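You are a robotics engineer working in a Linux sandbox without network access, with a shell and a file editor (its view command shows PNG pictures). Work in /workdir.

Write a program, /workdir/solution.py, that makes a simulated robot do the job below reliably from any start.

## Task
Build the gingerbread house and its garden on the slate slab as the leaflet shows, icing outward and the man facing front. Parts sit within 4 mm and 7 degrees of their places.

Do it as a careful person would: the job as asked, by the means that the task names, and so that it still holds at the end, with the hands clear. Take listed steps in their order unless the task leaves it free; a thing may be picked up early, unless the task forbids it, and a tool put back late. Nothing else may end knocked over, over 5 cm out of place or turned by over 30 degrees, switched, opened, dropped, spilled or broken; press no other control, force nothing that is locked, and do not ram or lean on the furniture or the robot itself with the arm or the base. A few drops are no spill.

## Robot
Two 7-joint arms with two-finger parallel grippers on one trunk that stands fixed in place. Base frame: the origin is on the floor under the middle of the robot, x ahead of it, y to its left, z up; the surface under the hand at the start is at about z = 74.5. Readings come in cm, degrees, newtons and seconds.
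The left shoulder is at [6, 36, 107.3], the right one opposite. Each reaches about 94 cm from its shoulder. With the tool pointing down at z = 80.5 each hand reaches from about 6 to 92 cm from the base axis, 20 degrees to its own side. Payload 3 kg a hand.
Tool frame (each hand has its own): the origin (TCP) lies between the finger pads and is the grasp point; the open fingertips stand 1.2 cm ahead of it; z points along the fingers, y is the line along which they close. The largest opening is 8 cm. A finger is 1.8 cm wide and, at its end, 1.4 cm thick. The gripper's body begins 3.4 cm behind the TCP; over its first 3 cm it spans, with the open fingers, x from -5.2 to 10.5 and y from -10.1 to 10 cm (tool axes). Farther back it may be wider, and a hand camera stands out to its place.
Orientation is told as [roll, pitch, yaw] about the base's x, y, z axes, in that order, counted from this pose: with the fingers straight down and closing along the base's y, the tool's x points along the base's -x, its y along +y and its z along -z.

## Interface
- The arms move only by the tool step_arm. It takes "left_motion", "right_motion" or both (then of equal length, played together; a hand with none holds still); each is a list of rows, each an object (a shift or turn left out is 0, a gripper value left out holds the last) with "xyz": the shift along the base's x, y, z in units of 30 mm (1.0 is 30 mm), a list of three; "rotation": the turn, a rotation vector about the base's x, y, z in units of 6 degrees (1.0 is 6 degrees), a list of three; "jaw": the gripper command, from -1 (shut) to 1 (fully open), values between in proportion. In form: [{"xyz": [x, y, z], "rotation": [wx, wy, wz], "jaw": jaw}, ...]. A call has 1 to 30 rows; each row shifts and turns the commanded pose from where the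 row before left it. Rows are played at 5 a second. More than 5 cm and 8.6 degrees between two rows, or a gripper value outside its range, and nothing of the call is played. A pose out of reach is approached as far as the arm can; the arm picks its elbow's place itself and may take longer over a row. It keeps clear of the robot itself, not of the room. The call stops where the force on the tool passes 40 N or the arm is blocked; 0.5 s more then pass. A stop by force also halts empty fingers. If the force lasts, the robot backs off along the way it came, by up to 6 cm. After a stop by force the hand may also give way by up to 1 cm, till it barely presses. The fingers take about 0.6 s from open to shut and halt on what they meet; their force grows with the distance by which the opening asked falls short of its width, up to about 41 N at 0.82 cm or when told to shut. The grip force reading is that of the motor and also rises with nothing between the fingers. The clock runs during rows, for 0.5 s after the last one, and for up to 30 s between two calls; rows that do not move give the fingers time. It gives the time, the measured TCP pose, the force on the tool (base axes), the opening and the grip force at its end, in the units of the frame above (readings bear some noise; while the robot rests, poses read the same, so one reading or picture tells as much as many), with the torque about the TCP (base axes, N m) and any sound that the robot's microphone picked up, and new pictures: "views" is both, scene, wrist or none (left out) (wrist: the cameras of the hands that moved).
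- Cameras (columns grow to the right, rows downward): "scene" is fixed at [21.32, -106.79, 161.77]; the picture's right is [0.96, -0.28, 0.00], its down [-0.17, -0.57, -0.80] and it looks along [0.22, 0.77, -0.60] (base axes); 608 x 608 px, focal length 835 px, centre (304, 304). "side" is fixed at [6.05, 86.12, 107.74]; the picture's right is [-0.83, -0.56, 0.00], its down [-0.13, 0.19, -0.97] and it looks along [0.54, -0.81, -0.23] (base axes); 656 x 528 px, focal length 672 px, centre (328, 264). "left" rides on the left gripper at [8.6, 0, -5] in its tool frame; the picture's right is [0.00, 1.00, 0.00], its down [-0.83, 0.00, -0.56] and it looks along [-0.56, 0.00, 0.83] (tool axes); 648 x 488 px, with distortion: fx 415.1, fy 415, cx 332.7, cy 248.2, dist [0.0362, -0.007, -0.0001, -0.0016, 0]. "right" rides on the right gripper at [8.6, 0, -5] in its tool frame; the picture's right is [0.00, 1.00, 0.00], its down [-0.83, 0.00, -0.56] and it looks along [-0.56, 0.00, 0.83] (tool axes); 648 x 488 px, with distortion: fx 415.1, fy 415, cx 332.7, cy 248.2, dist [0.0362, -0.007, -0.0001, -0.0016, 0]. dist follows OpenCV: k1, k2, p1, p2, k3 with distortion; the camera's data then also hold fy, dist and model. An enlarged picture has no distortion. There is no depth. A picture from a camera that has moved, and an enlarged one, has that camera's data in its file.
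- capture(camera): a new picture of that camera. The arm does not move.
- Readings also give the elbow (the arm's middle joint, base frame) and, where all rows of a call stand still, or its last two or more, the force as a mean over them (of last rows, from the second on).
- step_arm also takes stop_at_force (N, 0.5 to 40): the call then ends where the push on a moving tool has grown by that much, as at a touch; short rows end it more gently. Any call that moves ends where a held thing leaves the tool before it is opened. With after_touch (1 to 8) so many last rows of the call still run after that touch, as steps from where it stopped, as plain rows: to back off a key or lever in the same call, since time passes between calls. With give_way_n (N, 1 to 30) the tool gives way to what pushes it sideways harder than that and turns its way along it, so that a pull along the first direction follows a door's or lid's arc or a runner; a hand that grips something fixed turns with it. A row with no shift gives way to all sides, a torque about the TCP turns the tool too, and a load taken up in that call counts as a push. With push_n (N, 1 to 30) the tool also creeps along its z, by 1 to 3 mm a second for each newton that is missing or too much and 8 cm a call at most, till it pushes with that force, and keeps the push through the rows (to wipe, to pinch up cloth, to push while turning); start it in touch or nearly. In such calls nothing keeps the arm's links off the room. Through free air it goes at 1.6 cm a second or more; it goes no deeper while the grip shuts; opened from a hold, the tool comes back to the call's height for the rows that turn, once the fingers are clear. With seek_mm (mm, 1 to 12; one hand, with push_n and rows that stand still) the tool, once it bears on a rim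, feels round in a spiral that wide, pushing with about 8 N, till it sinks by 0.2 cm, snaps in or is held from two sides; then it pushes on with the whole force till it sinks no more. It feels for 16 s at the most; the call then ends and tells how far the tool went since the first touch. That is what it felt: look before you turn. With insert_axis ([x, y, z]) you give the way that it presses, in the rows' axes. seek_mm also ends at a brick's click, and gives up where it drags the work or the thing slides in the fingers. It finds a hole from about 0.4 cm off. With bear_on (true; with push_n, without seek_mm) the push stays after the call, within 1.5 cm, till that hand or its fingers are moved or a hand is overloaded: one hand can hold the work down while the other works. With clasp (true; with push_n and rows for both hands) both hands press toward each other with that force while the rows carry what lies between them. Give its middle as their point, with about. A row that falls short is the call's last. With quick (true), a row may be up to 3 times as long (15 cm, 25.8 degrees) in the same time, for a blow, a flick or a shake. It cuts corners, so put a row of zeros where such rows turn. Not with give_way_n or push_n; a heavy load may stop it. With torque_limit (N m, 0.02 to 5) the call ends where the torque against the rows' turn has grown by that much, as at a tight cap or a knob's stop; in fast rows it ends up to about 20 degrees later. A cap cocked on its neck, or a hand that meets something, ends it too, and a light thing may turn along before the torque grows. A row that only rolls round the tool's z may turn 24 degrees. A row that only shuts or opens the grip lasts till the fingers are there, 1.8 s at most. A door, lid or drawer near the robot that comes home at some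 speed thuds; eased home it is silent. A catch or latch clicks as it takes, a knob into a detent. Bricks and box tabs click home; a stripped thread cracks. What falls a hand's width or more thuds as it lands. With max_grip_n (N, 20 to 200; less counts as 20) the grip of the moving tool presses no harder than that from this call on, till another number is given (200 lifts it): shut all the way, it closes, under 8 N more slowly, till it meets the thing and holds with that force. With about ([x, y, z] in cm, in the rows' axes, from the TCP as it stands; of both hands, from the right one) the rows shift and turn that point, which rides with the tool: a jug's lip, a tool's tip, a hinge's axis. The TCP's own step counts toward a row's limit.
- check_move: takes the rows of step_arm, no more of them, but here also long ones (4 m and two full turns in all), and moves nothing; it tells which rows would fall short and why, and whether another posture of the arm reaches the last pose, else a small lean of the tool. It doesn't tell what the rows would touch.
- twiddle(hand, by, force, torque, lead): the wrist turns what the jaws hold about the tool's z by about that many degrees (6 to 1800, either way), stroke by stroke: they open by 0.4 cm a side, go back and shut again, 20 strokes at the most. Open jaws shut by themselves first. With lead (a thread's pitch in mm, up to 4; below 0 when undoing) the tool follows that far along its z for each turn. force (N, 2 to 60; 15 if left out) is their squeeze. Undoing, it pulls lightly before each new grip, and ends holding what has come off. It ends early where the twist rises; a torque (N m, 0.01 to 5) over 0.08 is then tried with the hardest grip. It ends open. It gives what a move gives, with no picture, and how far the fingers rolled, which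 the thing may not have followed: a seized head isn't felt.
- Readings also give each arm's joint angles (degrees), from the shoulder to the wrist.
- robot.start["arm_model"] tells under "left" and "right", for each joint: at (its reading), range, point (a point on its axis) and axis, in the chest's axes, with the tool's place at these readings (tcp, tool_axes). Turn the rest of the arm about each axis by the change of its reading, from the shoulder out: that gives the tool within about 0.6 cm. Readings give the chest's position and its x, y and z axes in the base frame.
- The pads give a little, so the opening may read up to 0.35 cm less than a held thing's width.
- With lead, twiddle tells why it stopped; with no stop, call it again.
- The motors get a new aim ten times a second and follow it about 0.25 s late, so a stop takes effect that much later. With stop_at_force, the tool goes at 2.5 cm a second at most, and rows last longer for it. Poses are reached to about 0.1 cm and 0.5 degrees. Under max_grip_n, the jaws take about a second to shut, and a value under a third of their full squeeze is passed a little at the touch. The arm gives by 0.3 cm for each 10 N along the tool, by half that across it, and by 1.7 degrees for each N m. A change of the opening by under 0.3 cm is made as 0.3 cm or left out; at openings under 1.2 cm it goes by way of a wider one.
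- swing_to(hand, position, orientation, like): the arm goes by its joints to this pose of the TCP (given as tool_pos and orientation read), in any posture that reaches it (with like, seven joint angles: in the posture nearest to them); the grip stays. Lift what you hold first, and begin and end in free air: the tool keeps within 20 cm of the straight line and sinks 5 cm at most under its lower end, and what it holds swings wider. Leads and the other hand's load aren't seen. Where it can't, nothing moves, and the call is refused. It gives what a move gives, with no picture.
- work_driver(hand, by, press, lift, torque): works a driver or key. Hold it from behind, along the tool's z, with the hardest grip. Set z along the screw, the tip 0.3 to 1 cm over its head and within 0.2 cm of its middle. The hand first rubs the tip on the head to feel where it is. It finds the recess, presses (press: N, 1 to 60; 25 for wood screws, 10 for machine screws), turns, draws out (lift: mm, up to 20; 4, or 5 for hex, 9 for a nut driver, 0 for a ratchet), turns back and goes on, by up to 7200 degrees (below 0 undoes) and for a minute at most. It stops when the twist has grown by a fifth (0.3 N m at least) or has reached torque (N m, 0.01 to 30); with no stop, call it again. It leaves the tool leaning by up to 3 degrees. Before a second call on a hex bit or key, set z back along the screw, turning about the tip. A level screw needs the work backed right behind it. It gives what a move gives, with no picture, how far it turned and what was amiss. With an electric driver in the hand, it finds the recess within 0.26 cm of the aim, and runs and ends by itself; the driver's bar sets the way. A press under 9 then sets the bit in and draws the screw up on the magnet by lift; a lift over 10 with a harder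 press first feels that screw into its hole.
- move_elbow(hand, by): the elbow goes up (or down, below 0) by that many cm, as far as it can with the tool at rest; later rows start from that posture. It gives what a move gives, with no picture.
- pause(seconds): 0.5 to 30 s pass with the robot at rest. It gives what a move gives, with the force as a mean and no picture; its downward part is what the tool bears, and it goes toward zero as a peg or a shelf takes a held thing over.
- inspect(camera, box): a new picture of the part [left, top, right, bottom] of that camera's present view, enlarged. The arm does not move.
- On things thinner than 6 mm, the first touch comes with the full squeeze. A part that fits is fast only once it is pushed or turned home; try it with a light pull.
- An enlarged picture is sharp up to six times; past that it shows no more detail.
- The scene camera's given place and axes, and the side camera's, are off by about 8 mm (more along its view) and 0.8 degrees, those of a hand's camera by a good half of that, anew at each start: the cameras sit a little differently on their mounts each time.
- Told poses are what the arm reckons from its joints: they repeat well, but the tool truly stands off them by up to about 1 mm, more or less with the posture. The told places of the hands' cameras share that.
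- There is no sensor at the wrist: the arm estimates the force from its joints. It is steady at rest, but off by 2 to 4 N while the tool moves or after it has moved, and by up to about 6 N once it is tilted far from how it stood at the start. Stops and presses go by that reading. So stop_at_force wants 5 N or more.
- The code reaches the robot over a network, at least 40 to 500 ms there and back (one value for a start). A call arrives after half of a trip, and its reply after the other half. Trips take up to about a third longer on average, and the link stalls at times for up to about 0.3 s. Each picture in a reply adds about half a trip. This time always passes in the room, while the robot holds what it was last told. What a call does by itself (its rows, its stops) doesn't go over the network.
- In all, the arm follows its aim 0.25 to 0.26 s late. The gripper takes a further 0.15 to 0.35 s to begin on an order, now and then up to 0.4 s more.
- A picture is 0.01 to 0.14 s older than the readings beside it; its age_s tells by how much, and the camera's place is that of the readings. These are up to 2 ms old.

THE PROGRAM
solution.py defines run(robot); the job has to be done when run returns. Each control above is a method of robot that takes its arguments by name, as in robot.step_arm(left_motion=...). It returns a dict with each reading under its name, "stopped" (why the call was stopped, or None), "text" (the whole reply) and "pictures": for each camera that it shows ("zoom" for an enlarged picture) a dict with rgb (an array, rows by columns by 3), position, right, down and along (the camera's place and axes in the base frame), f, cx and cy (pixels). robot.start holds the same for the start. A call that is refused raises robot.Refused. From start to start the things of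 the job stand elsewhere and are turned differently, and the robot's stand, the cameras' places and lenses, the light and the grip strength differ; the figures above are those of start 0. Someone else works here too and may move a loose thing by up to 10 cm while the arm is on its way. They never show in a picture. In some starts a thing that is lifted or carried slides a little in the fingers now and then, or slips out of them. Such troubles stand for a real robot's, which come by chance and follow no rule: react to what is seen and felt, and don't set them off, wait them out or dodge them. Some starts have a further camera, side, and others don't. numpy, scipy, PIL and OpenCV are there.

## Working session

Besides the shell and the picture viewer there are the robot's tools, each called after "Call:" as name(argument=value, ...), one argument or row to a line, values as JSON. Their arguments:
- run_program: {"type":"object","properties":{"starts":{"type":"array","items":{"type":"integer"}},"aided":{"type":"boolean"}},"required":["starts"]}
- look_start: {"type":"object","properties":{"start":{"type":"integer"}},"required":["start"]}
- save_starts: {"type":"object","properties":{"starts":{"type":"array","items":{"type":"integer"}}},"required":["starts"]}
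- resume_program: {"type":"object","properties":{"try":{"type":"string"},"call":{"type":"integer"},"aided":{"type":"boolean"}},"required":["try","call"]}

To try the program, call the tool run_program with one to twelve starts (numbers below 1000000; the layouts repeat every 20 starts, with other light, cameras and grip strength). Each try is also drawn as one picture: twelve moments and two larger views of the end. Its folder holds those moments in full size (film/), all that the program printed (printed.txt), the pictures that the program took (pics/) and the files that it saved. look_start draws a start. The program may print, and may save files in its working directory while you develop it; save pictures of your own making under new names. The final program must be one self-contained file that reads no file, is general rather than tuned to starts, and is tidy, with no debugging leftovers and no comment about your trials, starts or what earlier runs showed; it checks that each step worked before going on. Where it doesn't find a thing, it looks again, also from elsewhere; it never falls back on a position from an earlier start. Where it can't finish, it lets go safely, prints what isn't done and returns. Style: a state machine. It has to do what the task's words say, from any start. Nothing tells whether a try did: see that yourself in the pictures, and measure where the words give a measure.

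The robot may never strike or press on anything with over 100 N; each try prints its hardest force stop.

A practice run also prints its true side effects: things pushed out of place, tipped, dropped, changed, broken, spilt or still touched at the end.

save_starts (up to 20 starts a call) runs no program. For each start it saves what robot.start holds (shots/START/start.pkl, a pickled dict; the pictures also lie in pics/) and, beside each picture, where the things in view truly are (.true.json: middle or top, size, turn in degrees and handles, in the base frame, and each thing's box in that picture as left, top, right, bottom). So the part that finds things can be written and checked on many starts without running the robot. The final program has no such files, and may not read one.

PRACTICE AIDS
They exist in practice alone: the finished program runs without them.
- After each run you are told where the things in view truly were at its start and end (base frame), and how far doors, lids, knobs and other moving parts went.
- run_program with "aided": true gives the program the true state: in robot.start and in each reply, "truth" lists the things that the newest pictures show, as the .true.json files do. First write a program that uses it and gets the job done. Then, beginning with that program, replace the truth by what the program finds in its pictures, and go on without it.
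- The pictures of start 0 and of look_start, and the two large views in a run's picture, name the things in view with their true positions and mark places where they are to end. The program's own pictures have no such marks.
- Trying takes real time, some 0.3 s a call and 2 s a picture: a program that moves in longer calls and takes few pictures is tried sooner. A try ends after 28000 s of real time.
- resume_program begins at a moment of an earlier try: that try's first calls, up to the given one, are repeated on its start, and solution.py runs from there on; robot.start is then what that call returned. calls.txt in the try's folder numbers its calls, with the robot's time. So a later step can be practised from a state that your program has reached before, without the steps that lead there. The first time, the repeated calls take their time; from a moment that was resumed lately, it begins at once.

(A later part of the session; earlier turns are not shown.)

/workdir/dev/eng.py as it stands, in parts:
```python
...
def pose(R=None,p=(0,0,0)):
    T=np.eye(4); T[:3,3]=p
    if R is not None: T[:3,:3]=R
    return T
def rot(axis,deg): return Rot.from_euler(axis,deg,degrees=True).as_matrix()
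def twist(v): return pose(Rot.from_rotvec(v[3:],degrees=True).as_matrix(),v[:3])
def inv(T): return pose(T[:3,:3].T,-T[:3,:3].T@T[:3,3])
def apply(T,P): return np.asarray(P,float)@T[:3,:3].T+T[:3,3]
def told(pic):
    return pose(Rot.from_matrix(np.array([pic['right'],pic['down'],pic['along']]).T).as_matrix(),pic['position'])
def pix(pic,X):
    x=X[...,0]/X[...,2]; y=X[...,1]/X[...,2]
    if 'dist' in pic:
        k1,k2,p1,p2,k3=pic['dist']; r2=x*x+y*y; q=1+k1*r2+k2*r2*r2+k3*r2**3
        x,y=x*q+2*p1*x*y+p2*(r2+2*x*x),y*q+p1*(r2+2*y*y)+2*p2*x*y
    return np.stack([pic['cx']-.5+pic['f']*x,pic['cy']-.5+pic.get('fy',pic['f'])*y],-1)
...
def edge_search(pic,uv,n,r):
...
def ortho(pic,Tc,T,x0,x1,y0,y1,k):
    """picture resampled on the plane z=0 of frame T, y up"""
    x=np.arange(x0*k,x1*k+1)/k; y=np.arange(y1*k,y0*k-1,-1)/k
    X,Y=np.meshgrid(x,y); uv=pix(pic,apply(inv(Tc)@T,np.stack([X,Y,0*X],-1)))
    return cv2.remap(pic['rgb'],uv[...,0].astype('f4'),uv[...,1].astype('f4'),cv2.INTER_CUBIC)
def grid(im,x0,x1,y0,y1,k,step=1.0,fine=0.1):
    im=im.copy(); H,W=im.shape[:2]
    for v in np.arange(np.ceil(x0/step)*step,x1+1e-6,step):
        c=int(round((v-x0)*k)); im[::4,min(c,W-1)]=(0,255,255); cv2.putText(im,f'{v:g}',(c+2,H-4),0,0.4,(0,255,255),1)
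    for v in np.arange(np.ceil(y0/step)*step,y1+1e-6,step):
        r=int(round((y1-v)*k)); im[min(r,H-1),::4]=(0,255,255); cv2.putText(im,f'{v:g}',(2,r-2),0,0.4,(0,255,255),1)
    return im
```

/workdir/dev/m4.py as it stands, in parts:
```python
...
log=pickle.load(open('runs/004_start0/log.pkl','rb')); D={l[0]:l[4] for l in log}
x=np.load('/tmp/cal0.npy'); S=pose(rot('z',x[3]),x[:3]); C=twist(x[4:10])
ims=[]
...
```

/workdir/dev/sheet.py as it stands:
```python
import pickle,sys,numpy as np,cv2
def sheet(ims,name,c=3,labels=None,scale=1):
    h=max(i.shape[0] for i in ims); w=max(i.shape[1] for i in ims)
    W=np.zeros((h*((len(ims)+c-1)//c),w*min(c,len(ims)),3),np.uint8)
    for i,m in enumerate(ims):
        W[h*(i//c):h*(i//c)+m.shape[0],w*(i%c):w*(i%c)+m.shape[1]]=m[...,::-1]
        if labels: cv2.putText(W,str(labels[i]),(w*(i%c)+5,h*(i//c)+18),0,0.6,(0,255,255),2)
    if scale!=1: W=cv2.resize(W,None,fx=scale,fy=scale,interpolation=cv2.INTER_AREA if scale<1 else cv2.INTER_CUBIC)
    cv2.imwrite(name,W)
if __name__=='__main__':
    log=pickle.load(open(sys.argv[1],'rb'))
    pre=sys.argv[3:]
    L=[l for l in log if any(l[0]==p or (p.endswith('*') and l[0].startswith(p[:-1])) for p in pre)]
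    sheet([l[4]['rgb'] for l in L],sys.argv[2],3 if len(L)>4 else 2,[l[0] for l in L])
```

```bash
cd /workdir; grep -E "zero|small|jaw|STOP" runs/006_start0/printed.txt;  python3 - <<'E'
import sys; sys.path.insert(0,'dev')
import pickle; from sheet import sheet
log=pickle.load(open('runs/006_start0/log.pkl','rb')); D={l[0]:l[4]['rgb'] for l in log}; print(list(D))
k=['giwall_z0','gidoor_z0','shbiscuit_z0','tabiscuit_z0','roofside_z0','roofside_z1','roofend_z0','roofunder_z0','ownroof']
sheet([D[i][::-1,::-1] for i in k],'/tmp/a.png',3,k)
k=['owngiwall','owngidoor','ownshbiscuit','owntabiscuit']
sheet([D[i] for i in k],'/tmp/b.png',2,k)
E
```

```text
zero [47.98, 24.93, 99.95] [0.2, 0.5, -85.6]
zero [47.98, 24.93, 99.95] [0.2, 0.5, -85.6]
zero [47.98, 24.93, 99.95] [0.2, 0.5, -85.6]
zero [47.98, 24.93, 99.95] [0.2, 0.5, -85.6]
small [47.98, 24.93, 99.95] [0.2, 0.5, -85.6]
small [48.07, 24.89, 99.94] [0.2, 0.5, -85.5]
small [48.05, 24.88, 99.95] [0.2, 0.5, -85.6]
small [48.15, 24.86, 99.93] [0.1, 0.2, -85.2]
small [48.15, 24.85, 99.93] [0.1, 0.2, -85.2]
small [48.17, 24.95, 99.93] [0.1, 0.2, -84.7]
jaw -1 65.0 0.66 18.3 [0.8, 1.6, 1.5] None
jaw -0.3 88.9 2.76 0.0 [0.2, -0.2, 2.9] None
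jaw -1 101.2 0.66 31.6 [1.1, 1.1, 0.9] None
jaw -0.3 124.7 2.76 0.0 [1.5, 0.7, 0.4] None
jaw -1 139.2 0.63 37.5 [0.8, 0.7, 1.0] None
jaw -0.3 162.8 2.83 0.1 [-0.7, -0.6, 2.3] None
jaw -1 176.2 0.66 23.0 [1.4, -0.4, 2.6] None
jaw -0.3 199.7 2.76 0.0 [1.1, -0.3, 2.4] None
jaw -1 212.2 1.65 16.8 [1.5, 2.0, -0.3] None
jaw 0 249.8 4.06 0.1 [-0.1, 2.2, -1.9] None
['slab0', 'slab1', 'slab2', 'slab3', 'slab4', 'giwall', 'giwall_z0', 'owngiwall', 'gidoor', 'gidoor_z0', 'owngidoor', 'shbiscuit', 'shbiscuit_z0', 'ownshbiscuit', 'tabiscuit', 'tabiscuit_z0', 'owntabiscuit', 'ownroof', 'roofside', 'roofside_z0', 'roofside_z1', 'roofend', 'roofend_z0', 'roofunder', 'roofunder_z0']
```

View /tmp/a.png

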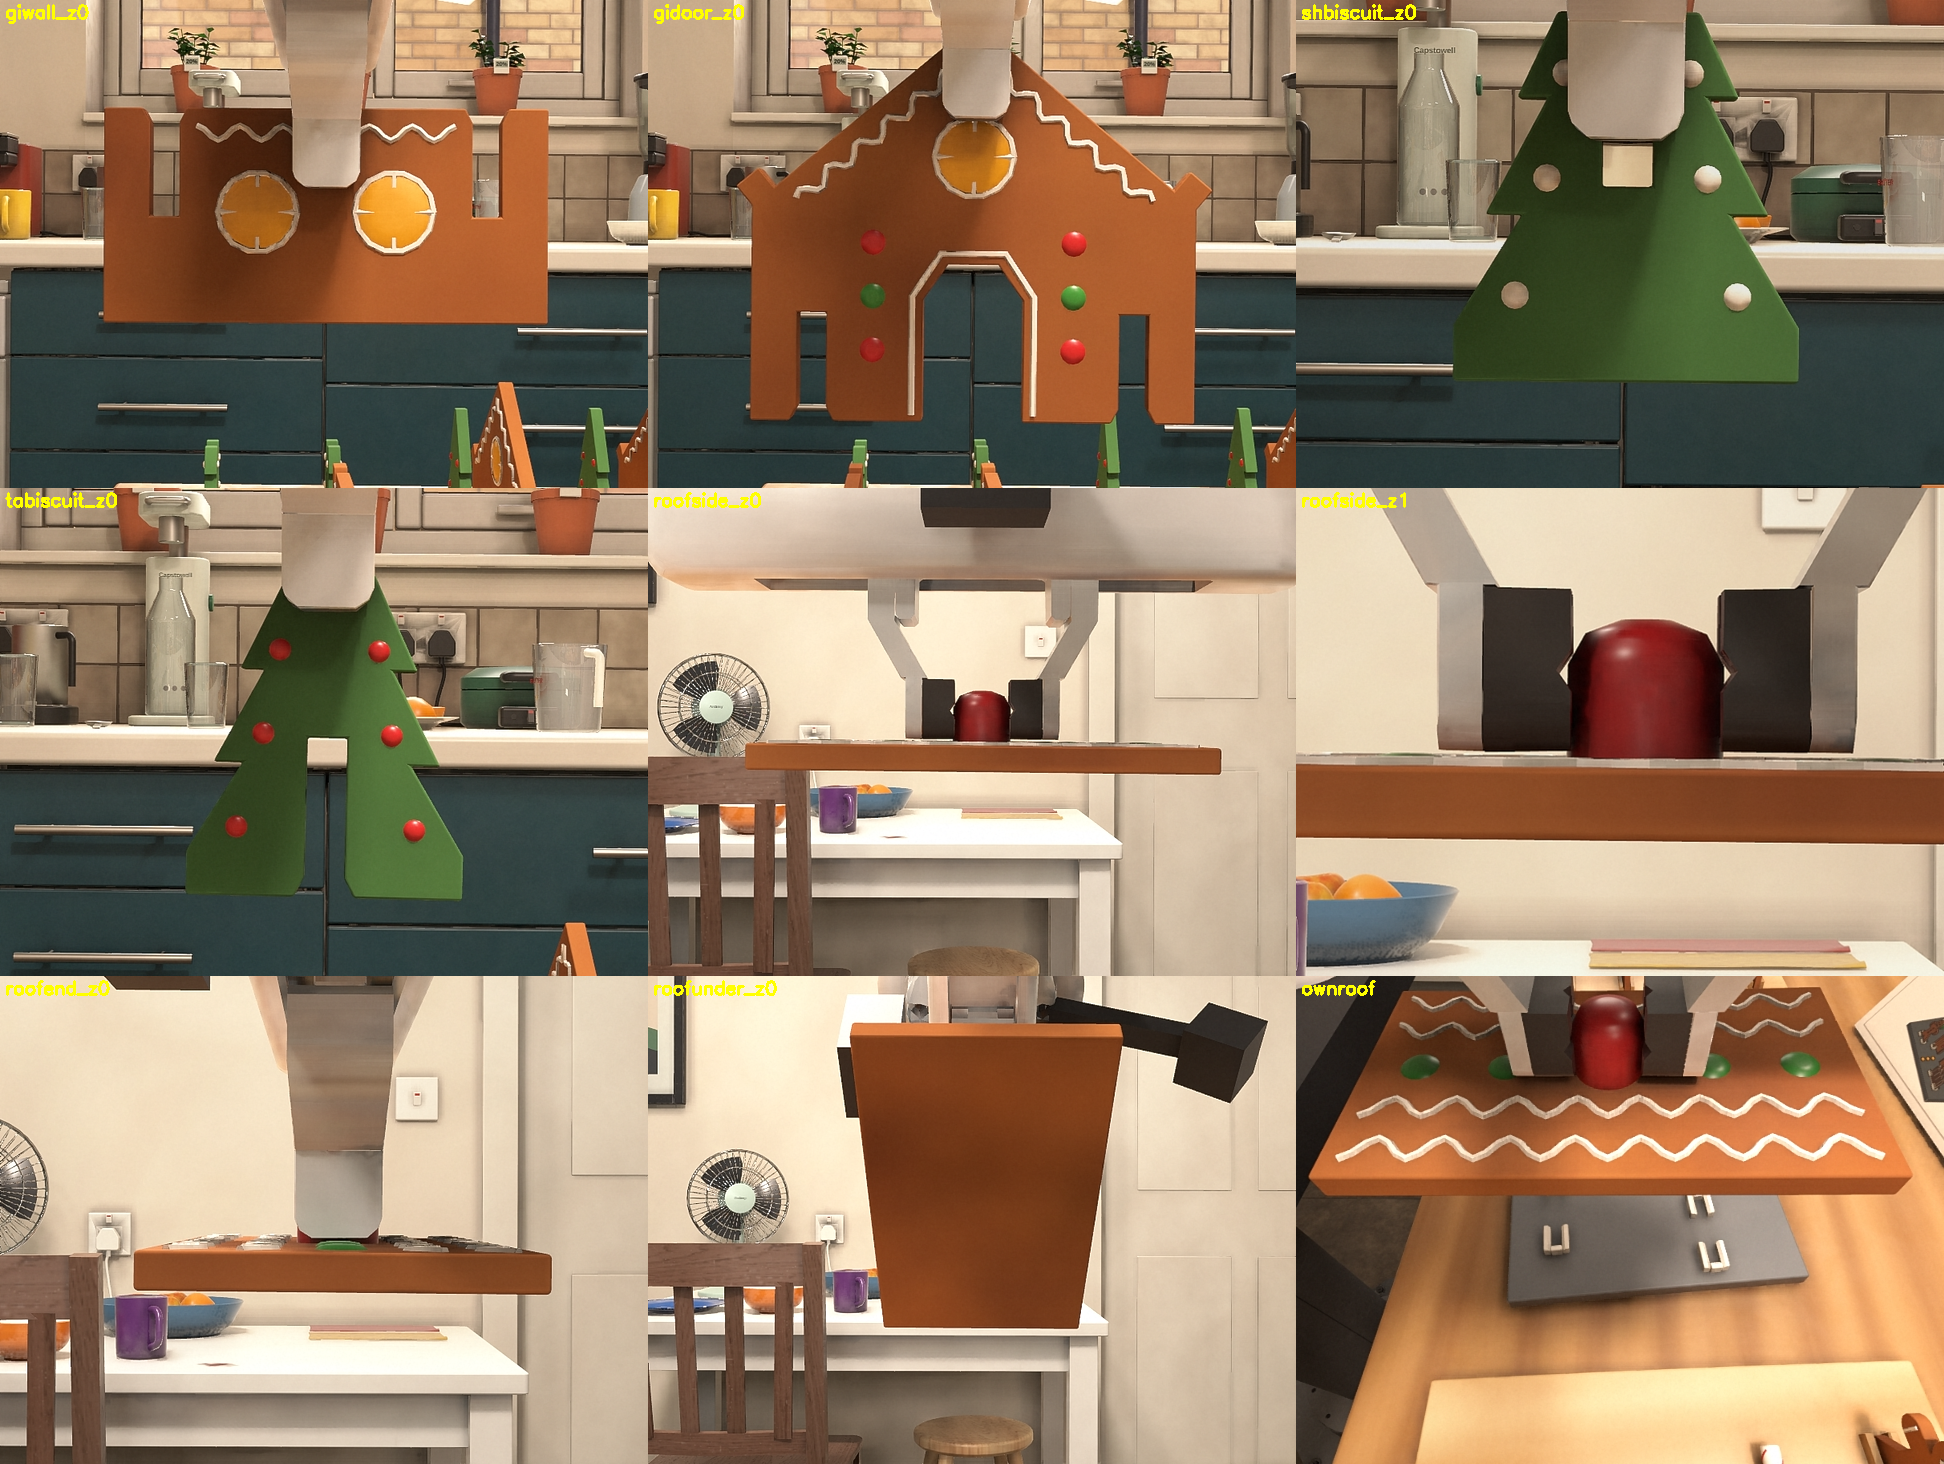

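View /tmp/b.png

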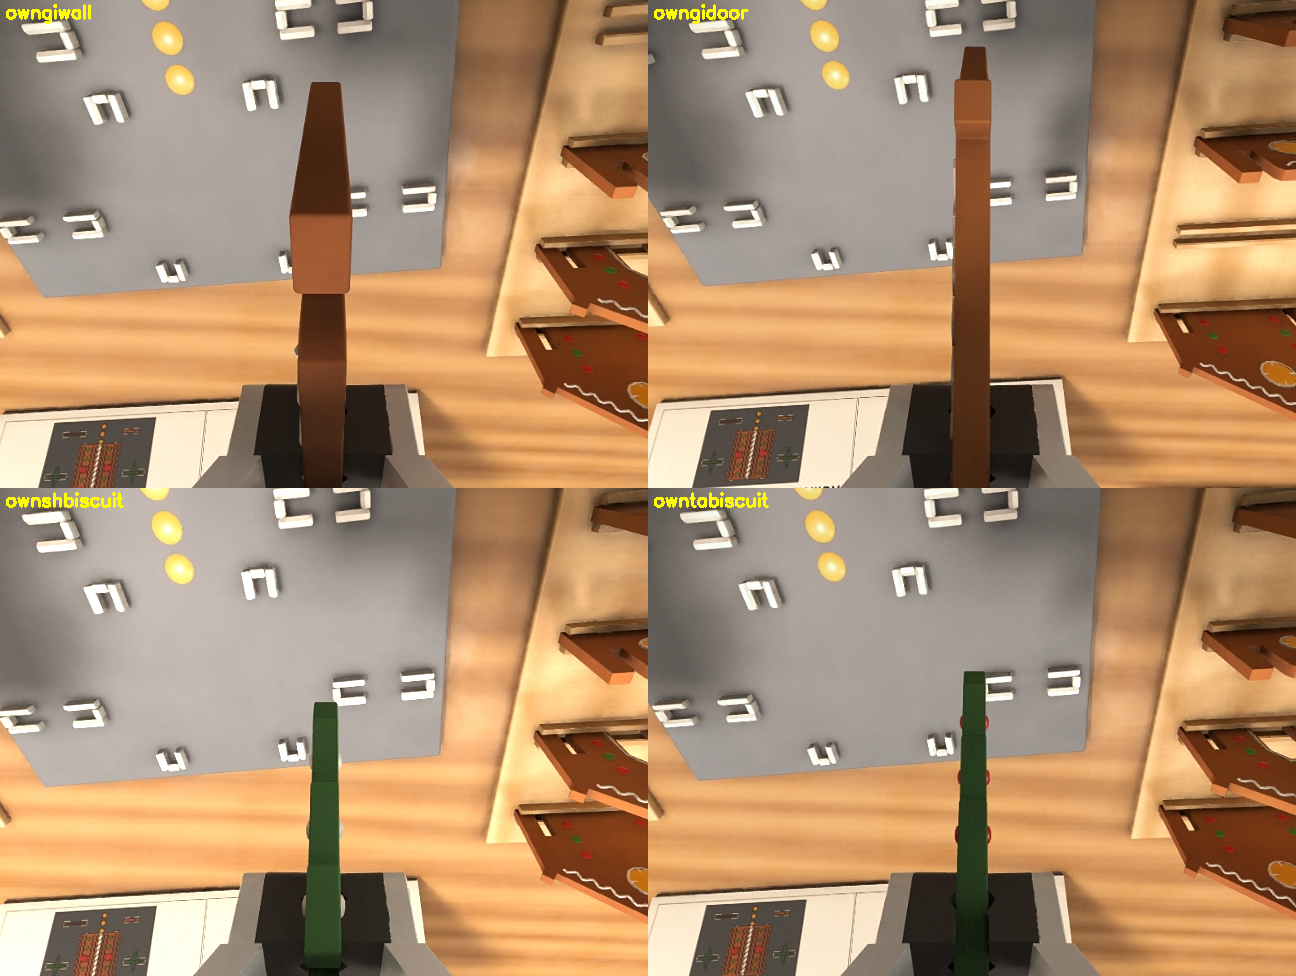

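```bash
cd /workdir; cat > dev/m5.py <<'E'
import sys; sys.path.insert(0,'dev')
from eng import *; import pickle
from sheet import sheet
log=pickle.load(open('runs/006_start0/log.pkl','rb')); D={l[0]:l for l in log}
x=np.load('/tmp/cal0.npy'); C=twist(x[4:10])
from scipy.optimize import least_squares
def rect(tag,w,h,segs,k,top):
    l=D[tag]; p=l[4]; Tc=told(p)@C; H=pose(l[6],l[5])
    T0=H@pose(np.array([[-1,0,0],[0,0,-1],[0,-1,0]]).T,[0,-.35,top])
    P=np.concatenate([np.linspace(a,b,30) for a,b in segs]); Tn=np.concatenate([np.tile(np.subtract(b,a),(30,1)) for a,b in segs]).astype(float)
    P=np.c_[P,0*P[:,0]];Tn=np.c_[Tn,0*P[:,0]]
    v=np.zeros(6); pr=lambda v,d=0:pix(p,apply(inv(Tc)@T0@twist(v),P+d*Tn))
    for r in(14,10,6,3,2):
        uv=pr(v); t=pr(v,.001)-uv; t/=np.linalg.norm(t,axis=1)[:,None]; n=np.c_[t[:,1],-t[:,0]]
        s,g=edge_search(p,uv,n,r); q=uv+s[:,None]*n
        v=least_squares(lambda v:np.r_[((pr(v)-q)*n).sum(1),v[3:5]*10],v,loss='cauchy',f_scale=r/6).x
    print(tag,v.round(2))
    b=(-w,w,-.3,h,k); return grid(ortho(p,Tc,T0@twist(v),*b),*b)
a=rect('giwall_z0',6.5,6.3,[((-6,0),(6,0)),((-6.2,.2),(-6.2,5.8)),((6.2,.2),(6.2,5.8))],140,5.0)
b=rect('gidoor_z0',7,11.4,[((-4,0),(-1.6,0)),((4,0),(1.6,0)),((-6.2,.2),(-6.2,5.6)),((6.2,.2),(6.2,5.6))],130,9.6)
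c=rect('shbiscuit_z0',3,6.3,[((-2.6,0),(2.6,0)),((-2.8,.1),(-2.8,.8)),((2.8,.1),(2.8,.8))],150,5.2)
d=rect('tabiscuit_z0',3,8.2,[((-2.6,0),(-.8,0)),((2.6,0),(.8,0)),((-2.8,.1),(-2.8,.8)),((2.8,.1),(2.8,.8))],150,7.0)
cv2.imwrite('/tmp/a.png',a[...,::-1]);cv2.imwrite('/tmp/b.png',b[...,::-1]); sheet([c,d],'/tmp/c.png',2)
E
python3 dev/m5.py
```

```text
giwall_z0 [ 0.01  0.11  0.15 -0.    0.    0.31]
gidoor_z0 [0.   0.12 0.16 0.   0.01 0.5 ]
shbiscuit_z0 [ 0.03  0.18  0.15 -0.    0.    0.67]
tabiscuit_z0 [ 0.02  0.1   0.17  0.    0.   -0.08]
```

View /tmp/a.png

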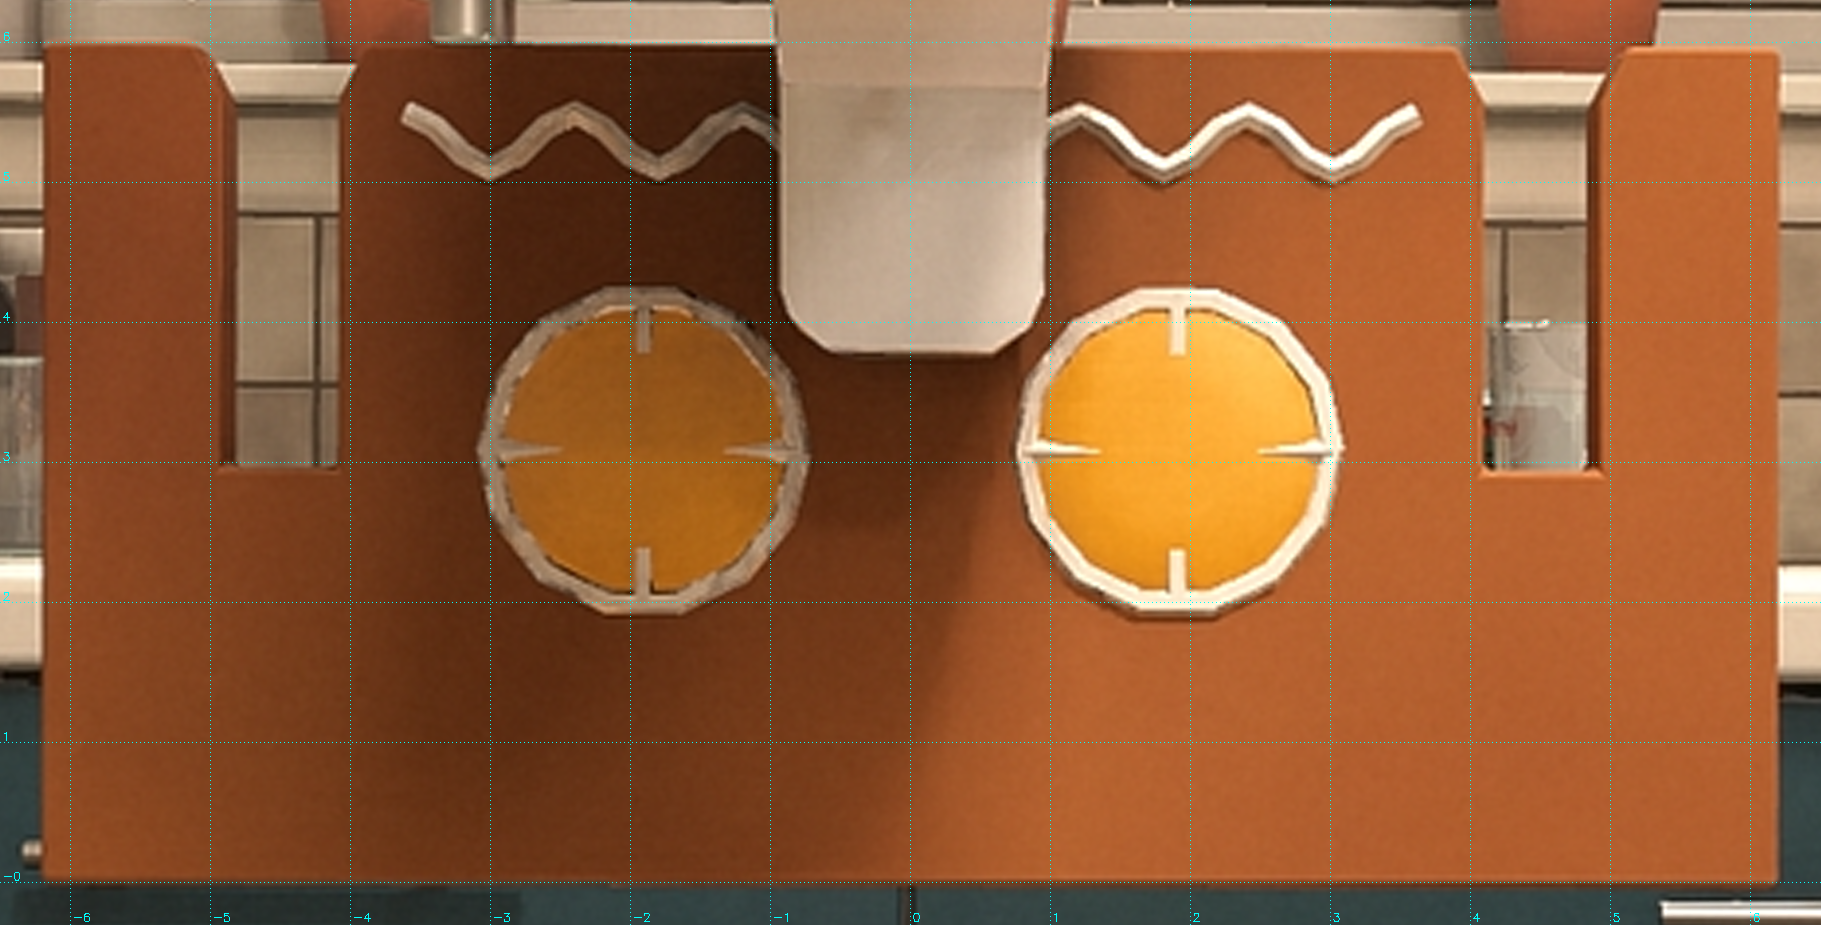

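View /tmp/b.png

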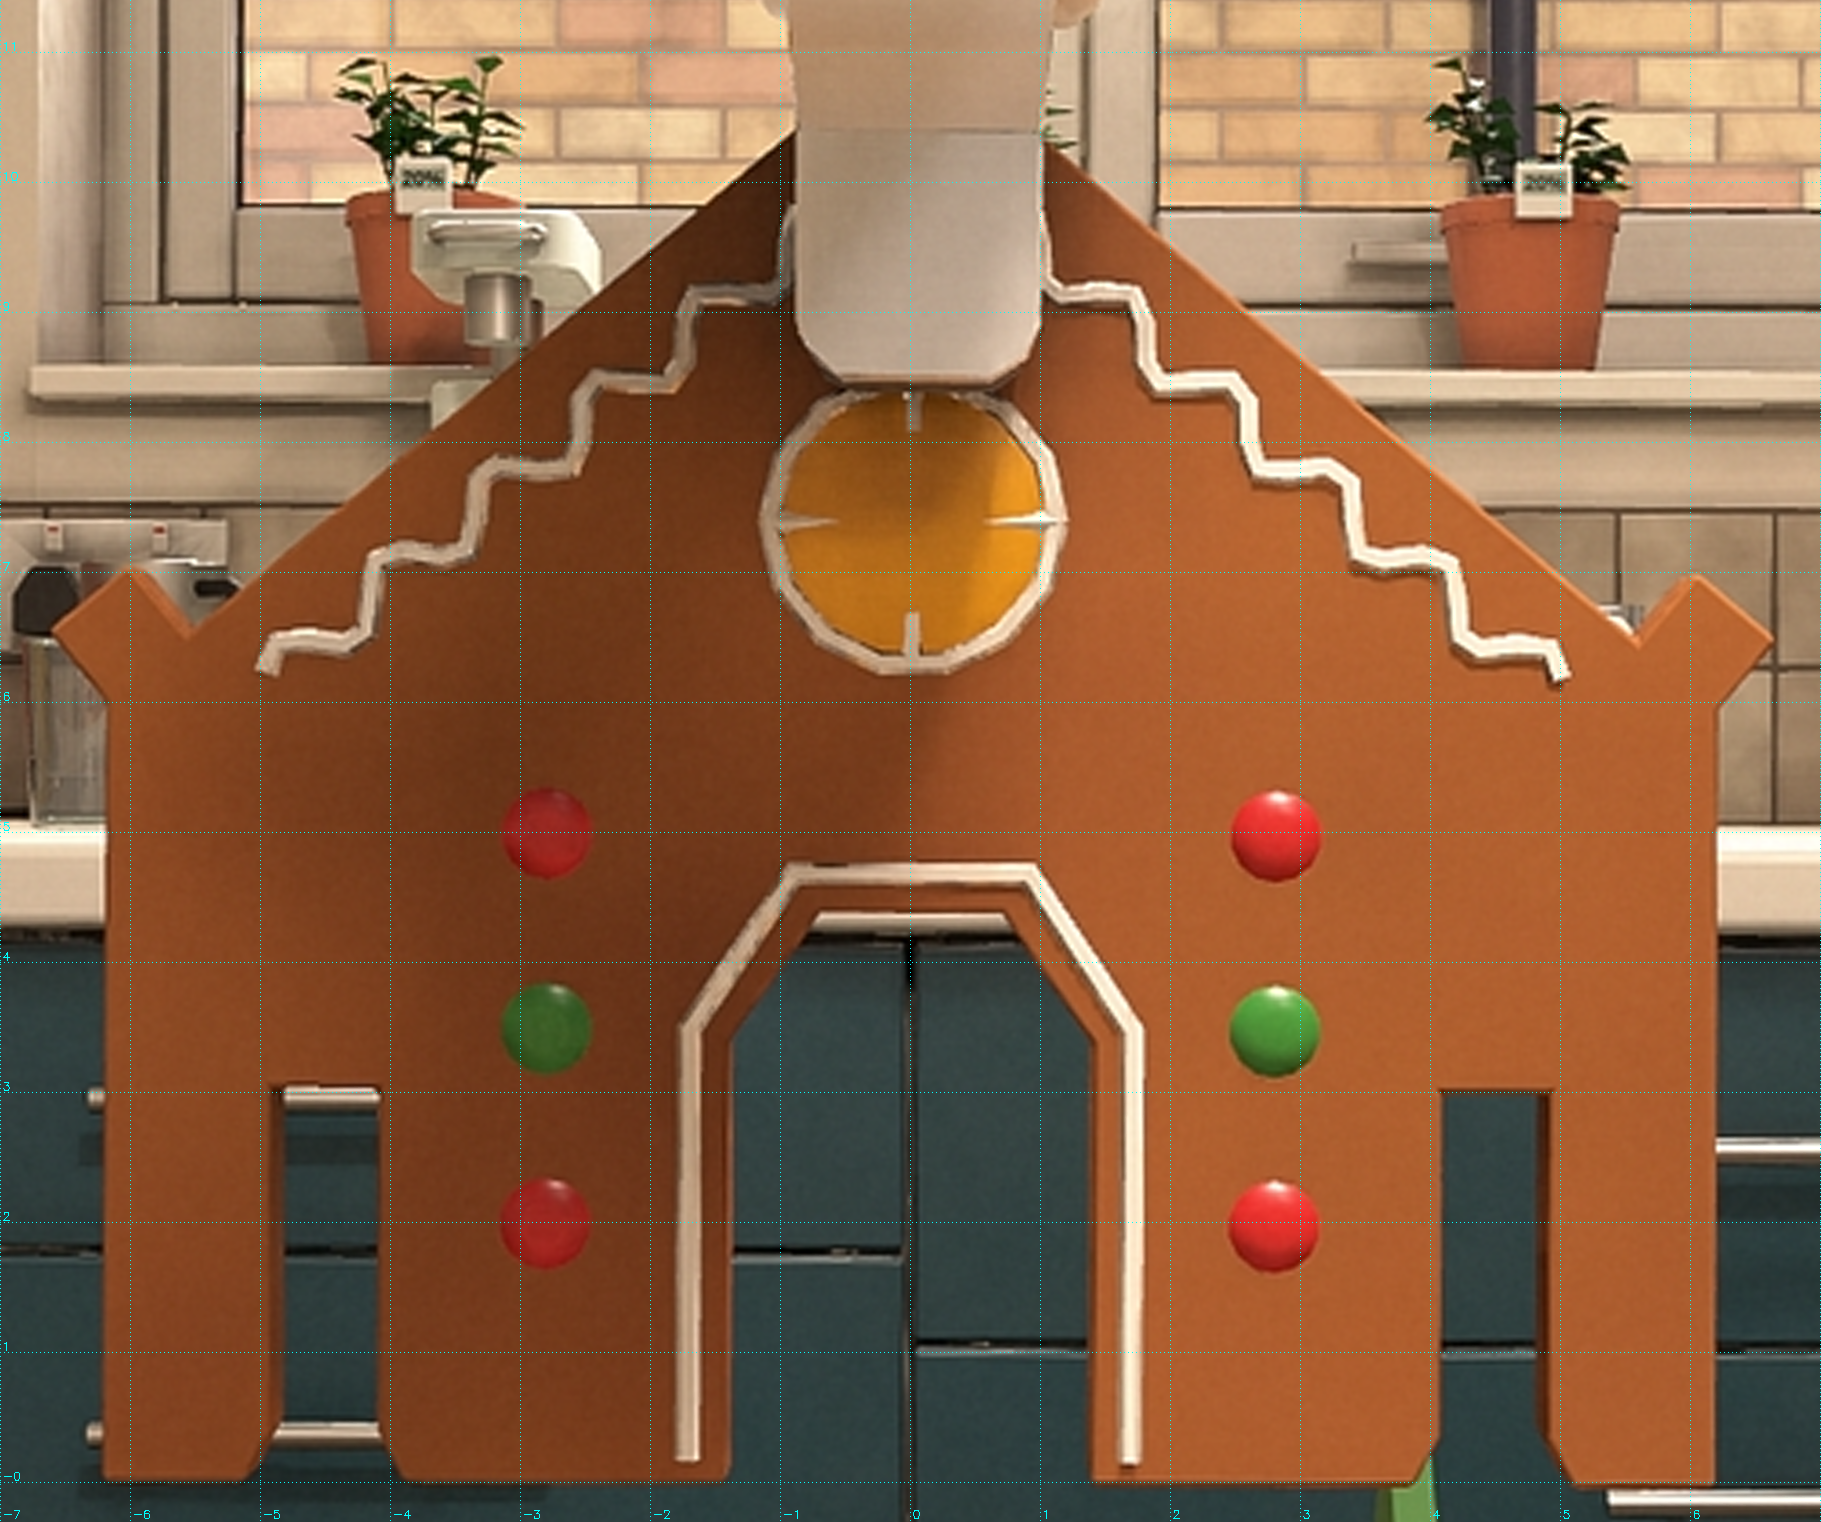

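View /tmp/c.png

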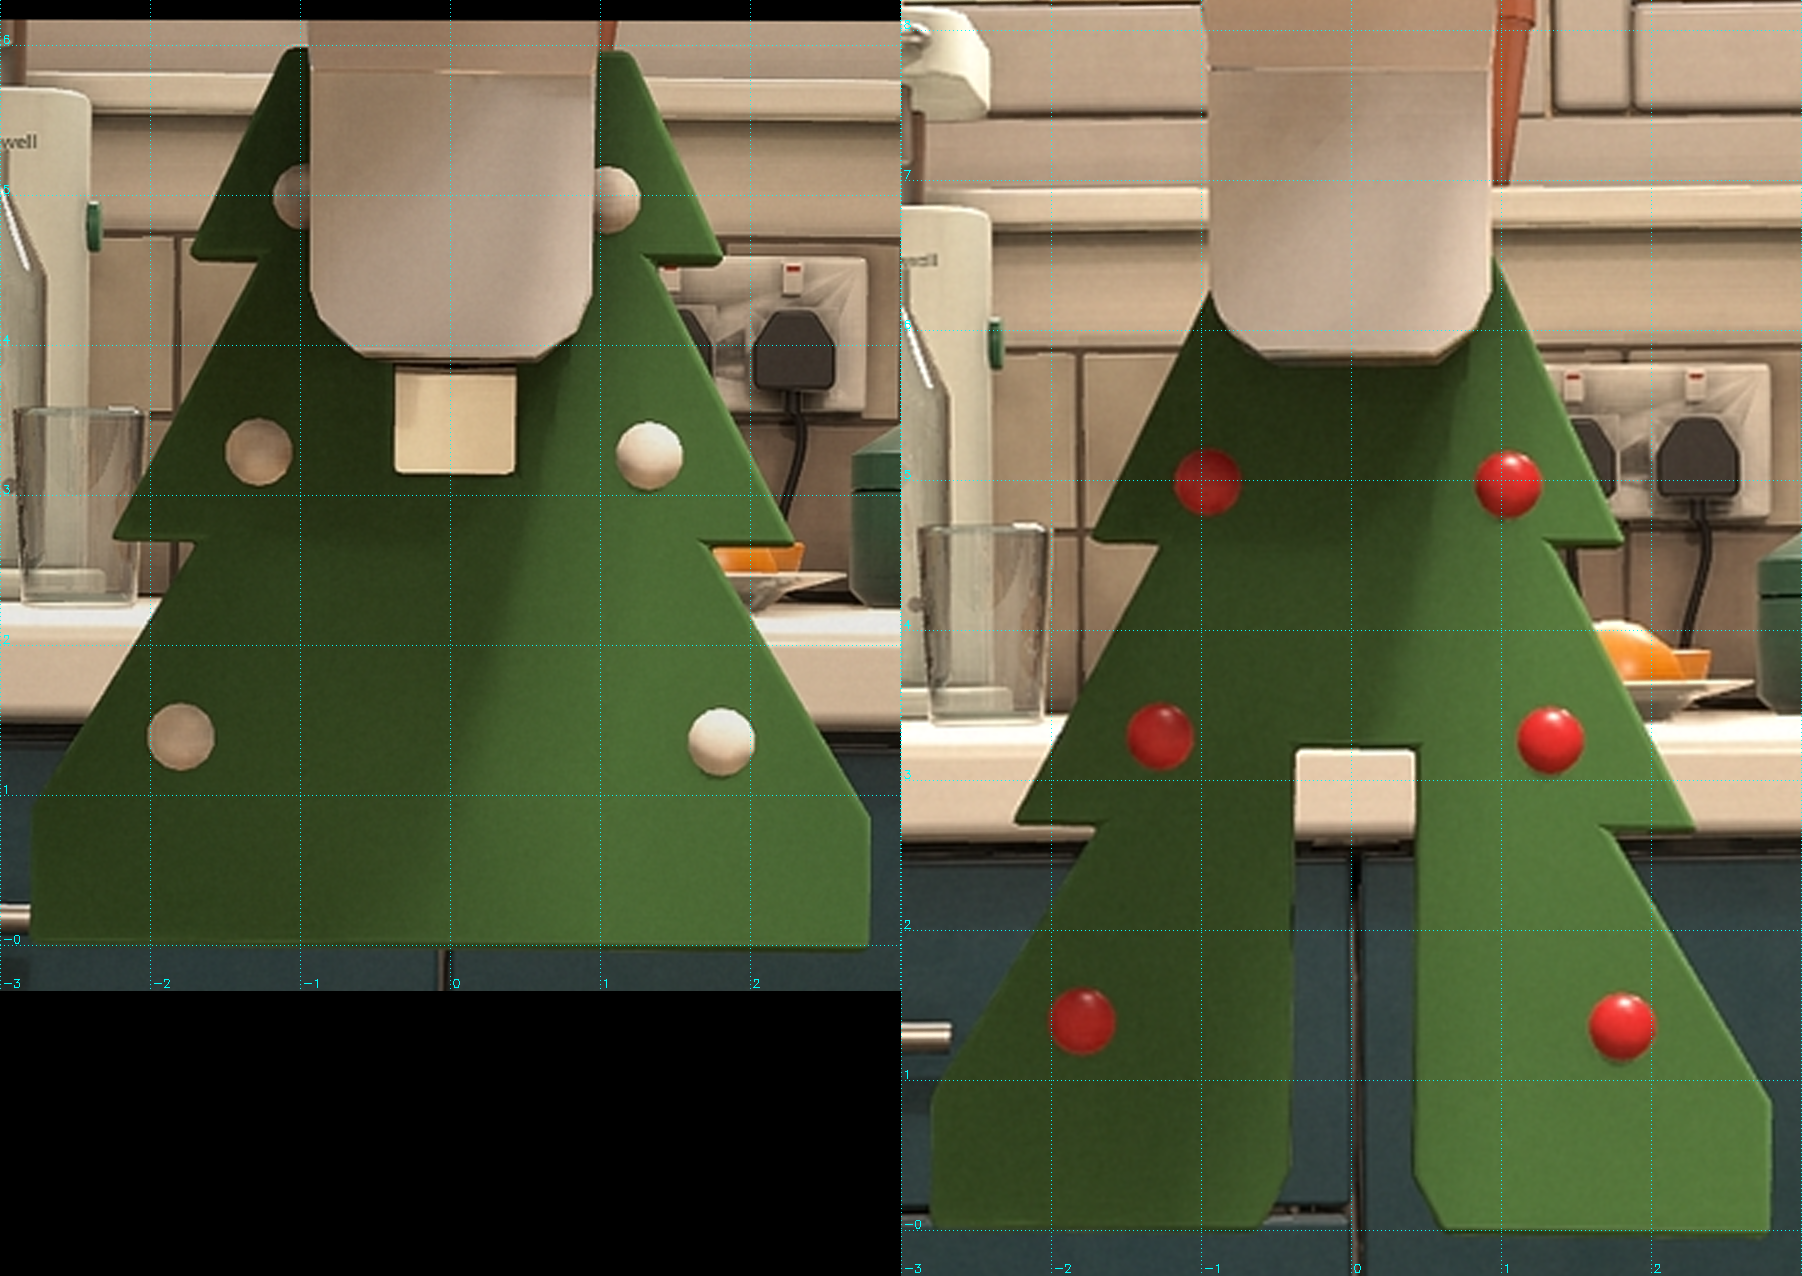

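```bash
cd /workdir; cat > dev/m6.py <<'E'
import sys; sys.path.insert(0,'dev')
from eng import *; import pickle
from sheet import sheet
D={l[0]:l for l in pickle.load(open('runs/004_start0/log.pkl','rb'))}
x=np.load('/tmp/cal0.npy'); C=twist(x[4:10])
def face(c,yaw): return pose(rot('z',yaw),c)@pose(rot('x',90),[0,-.35,0])
def R(tag,T,*b,D=D): p=D[tag][4]; return grid(ortho(p,told(p)@C,T,*b),*b)
a=R('m0_z0',face([63.2,-21.9,75.45],-87),-3,3,0,7,110)
b=R('m0_z1',face([63.7,-31.9,75.45],-87),-3.6,3.6,0,4,110)
sheet([a,b],'/tmp/a.png',2)
c=R('rtop_z0',pose(rot('z',3),[45.2,-22.4,76.2]),-7,7,-4,4,110)
d=R('rtop_z2',pose(rot('z',-86),[57,-27.3,76.8]),-7,7,-1.2,1.2,110)
cv2.imwrite('/tmp/b.png',np.vstack([c,d])[...,::-1])
D2={l[0]:l for l in pickle.load(open('runs/005_start0/log.pkl','rb'))}
def hand(tag,Rm,p,*b):
    l=D2[tag]; return R(tag,pose(l[6],l[5])@pose(np.array(Rm,float).T,p),*b,D=D2)
e=hand('side2_z0',[[1,0,0],[0,0,-1],[0,1,0]],[0,0,0],-7,12,-2,14,45)
f=hand('front_z0',[[0,1,0],[0,0,-1],[-1,0,0]],[0,0,0],-11,11,-2,14,45)
sheet([e,f],'/tmp/c.png',2)
E
python3 dev/m6.py
```

```text
(no output)
```

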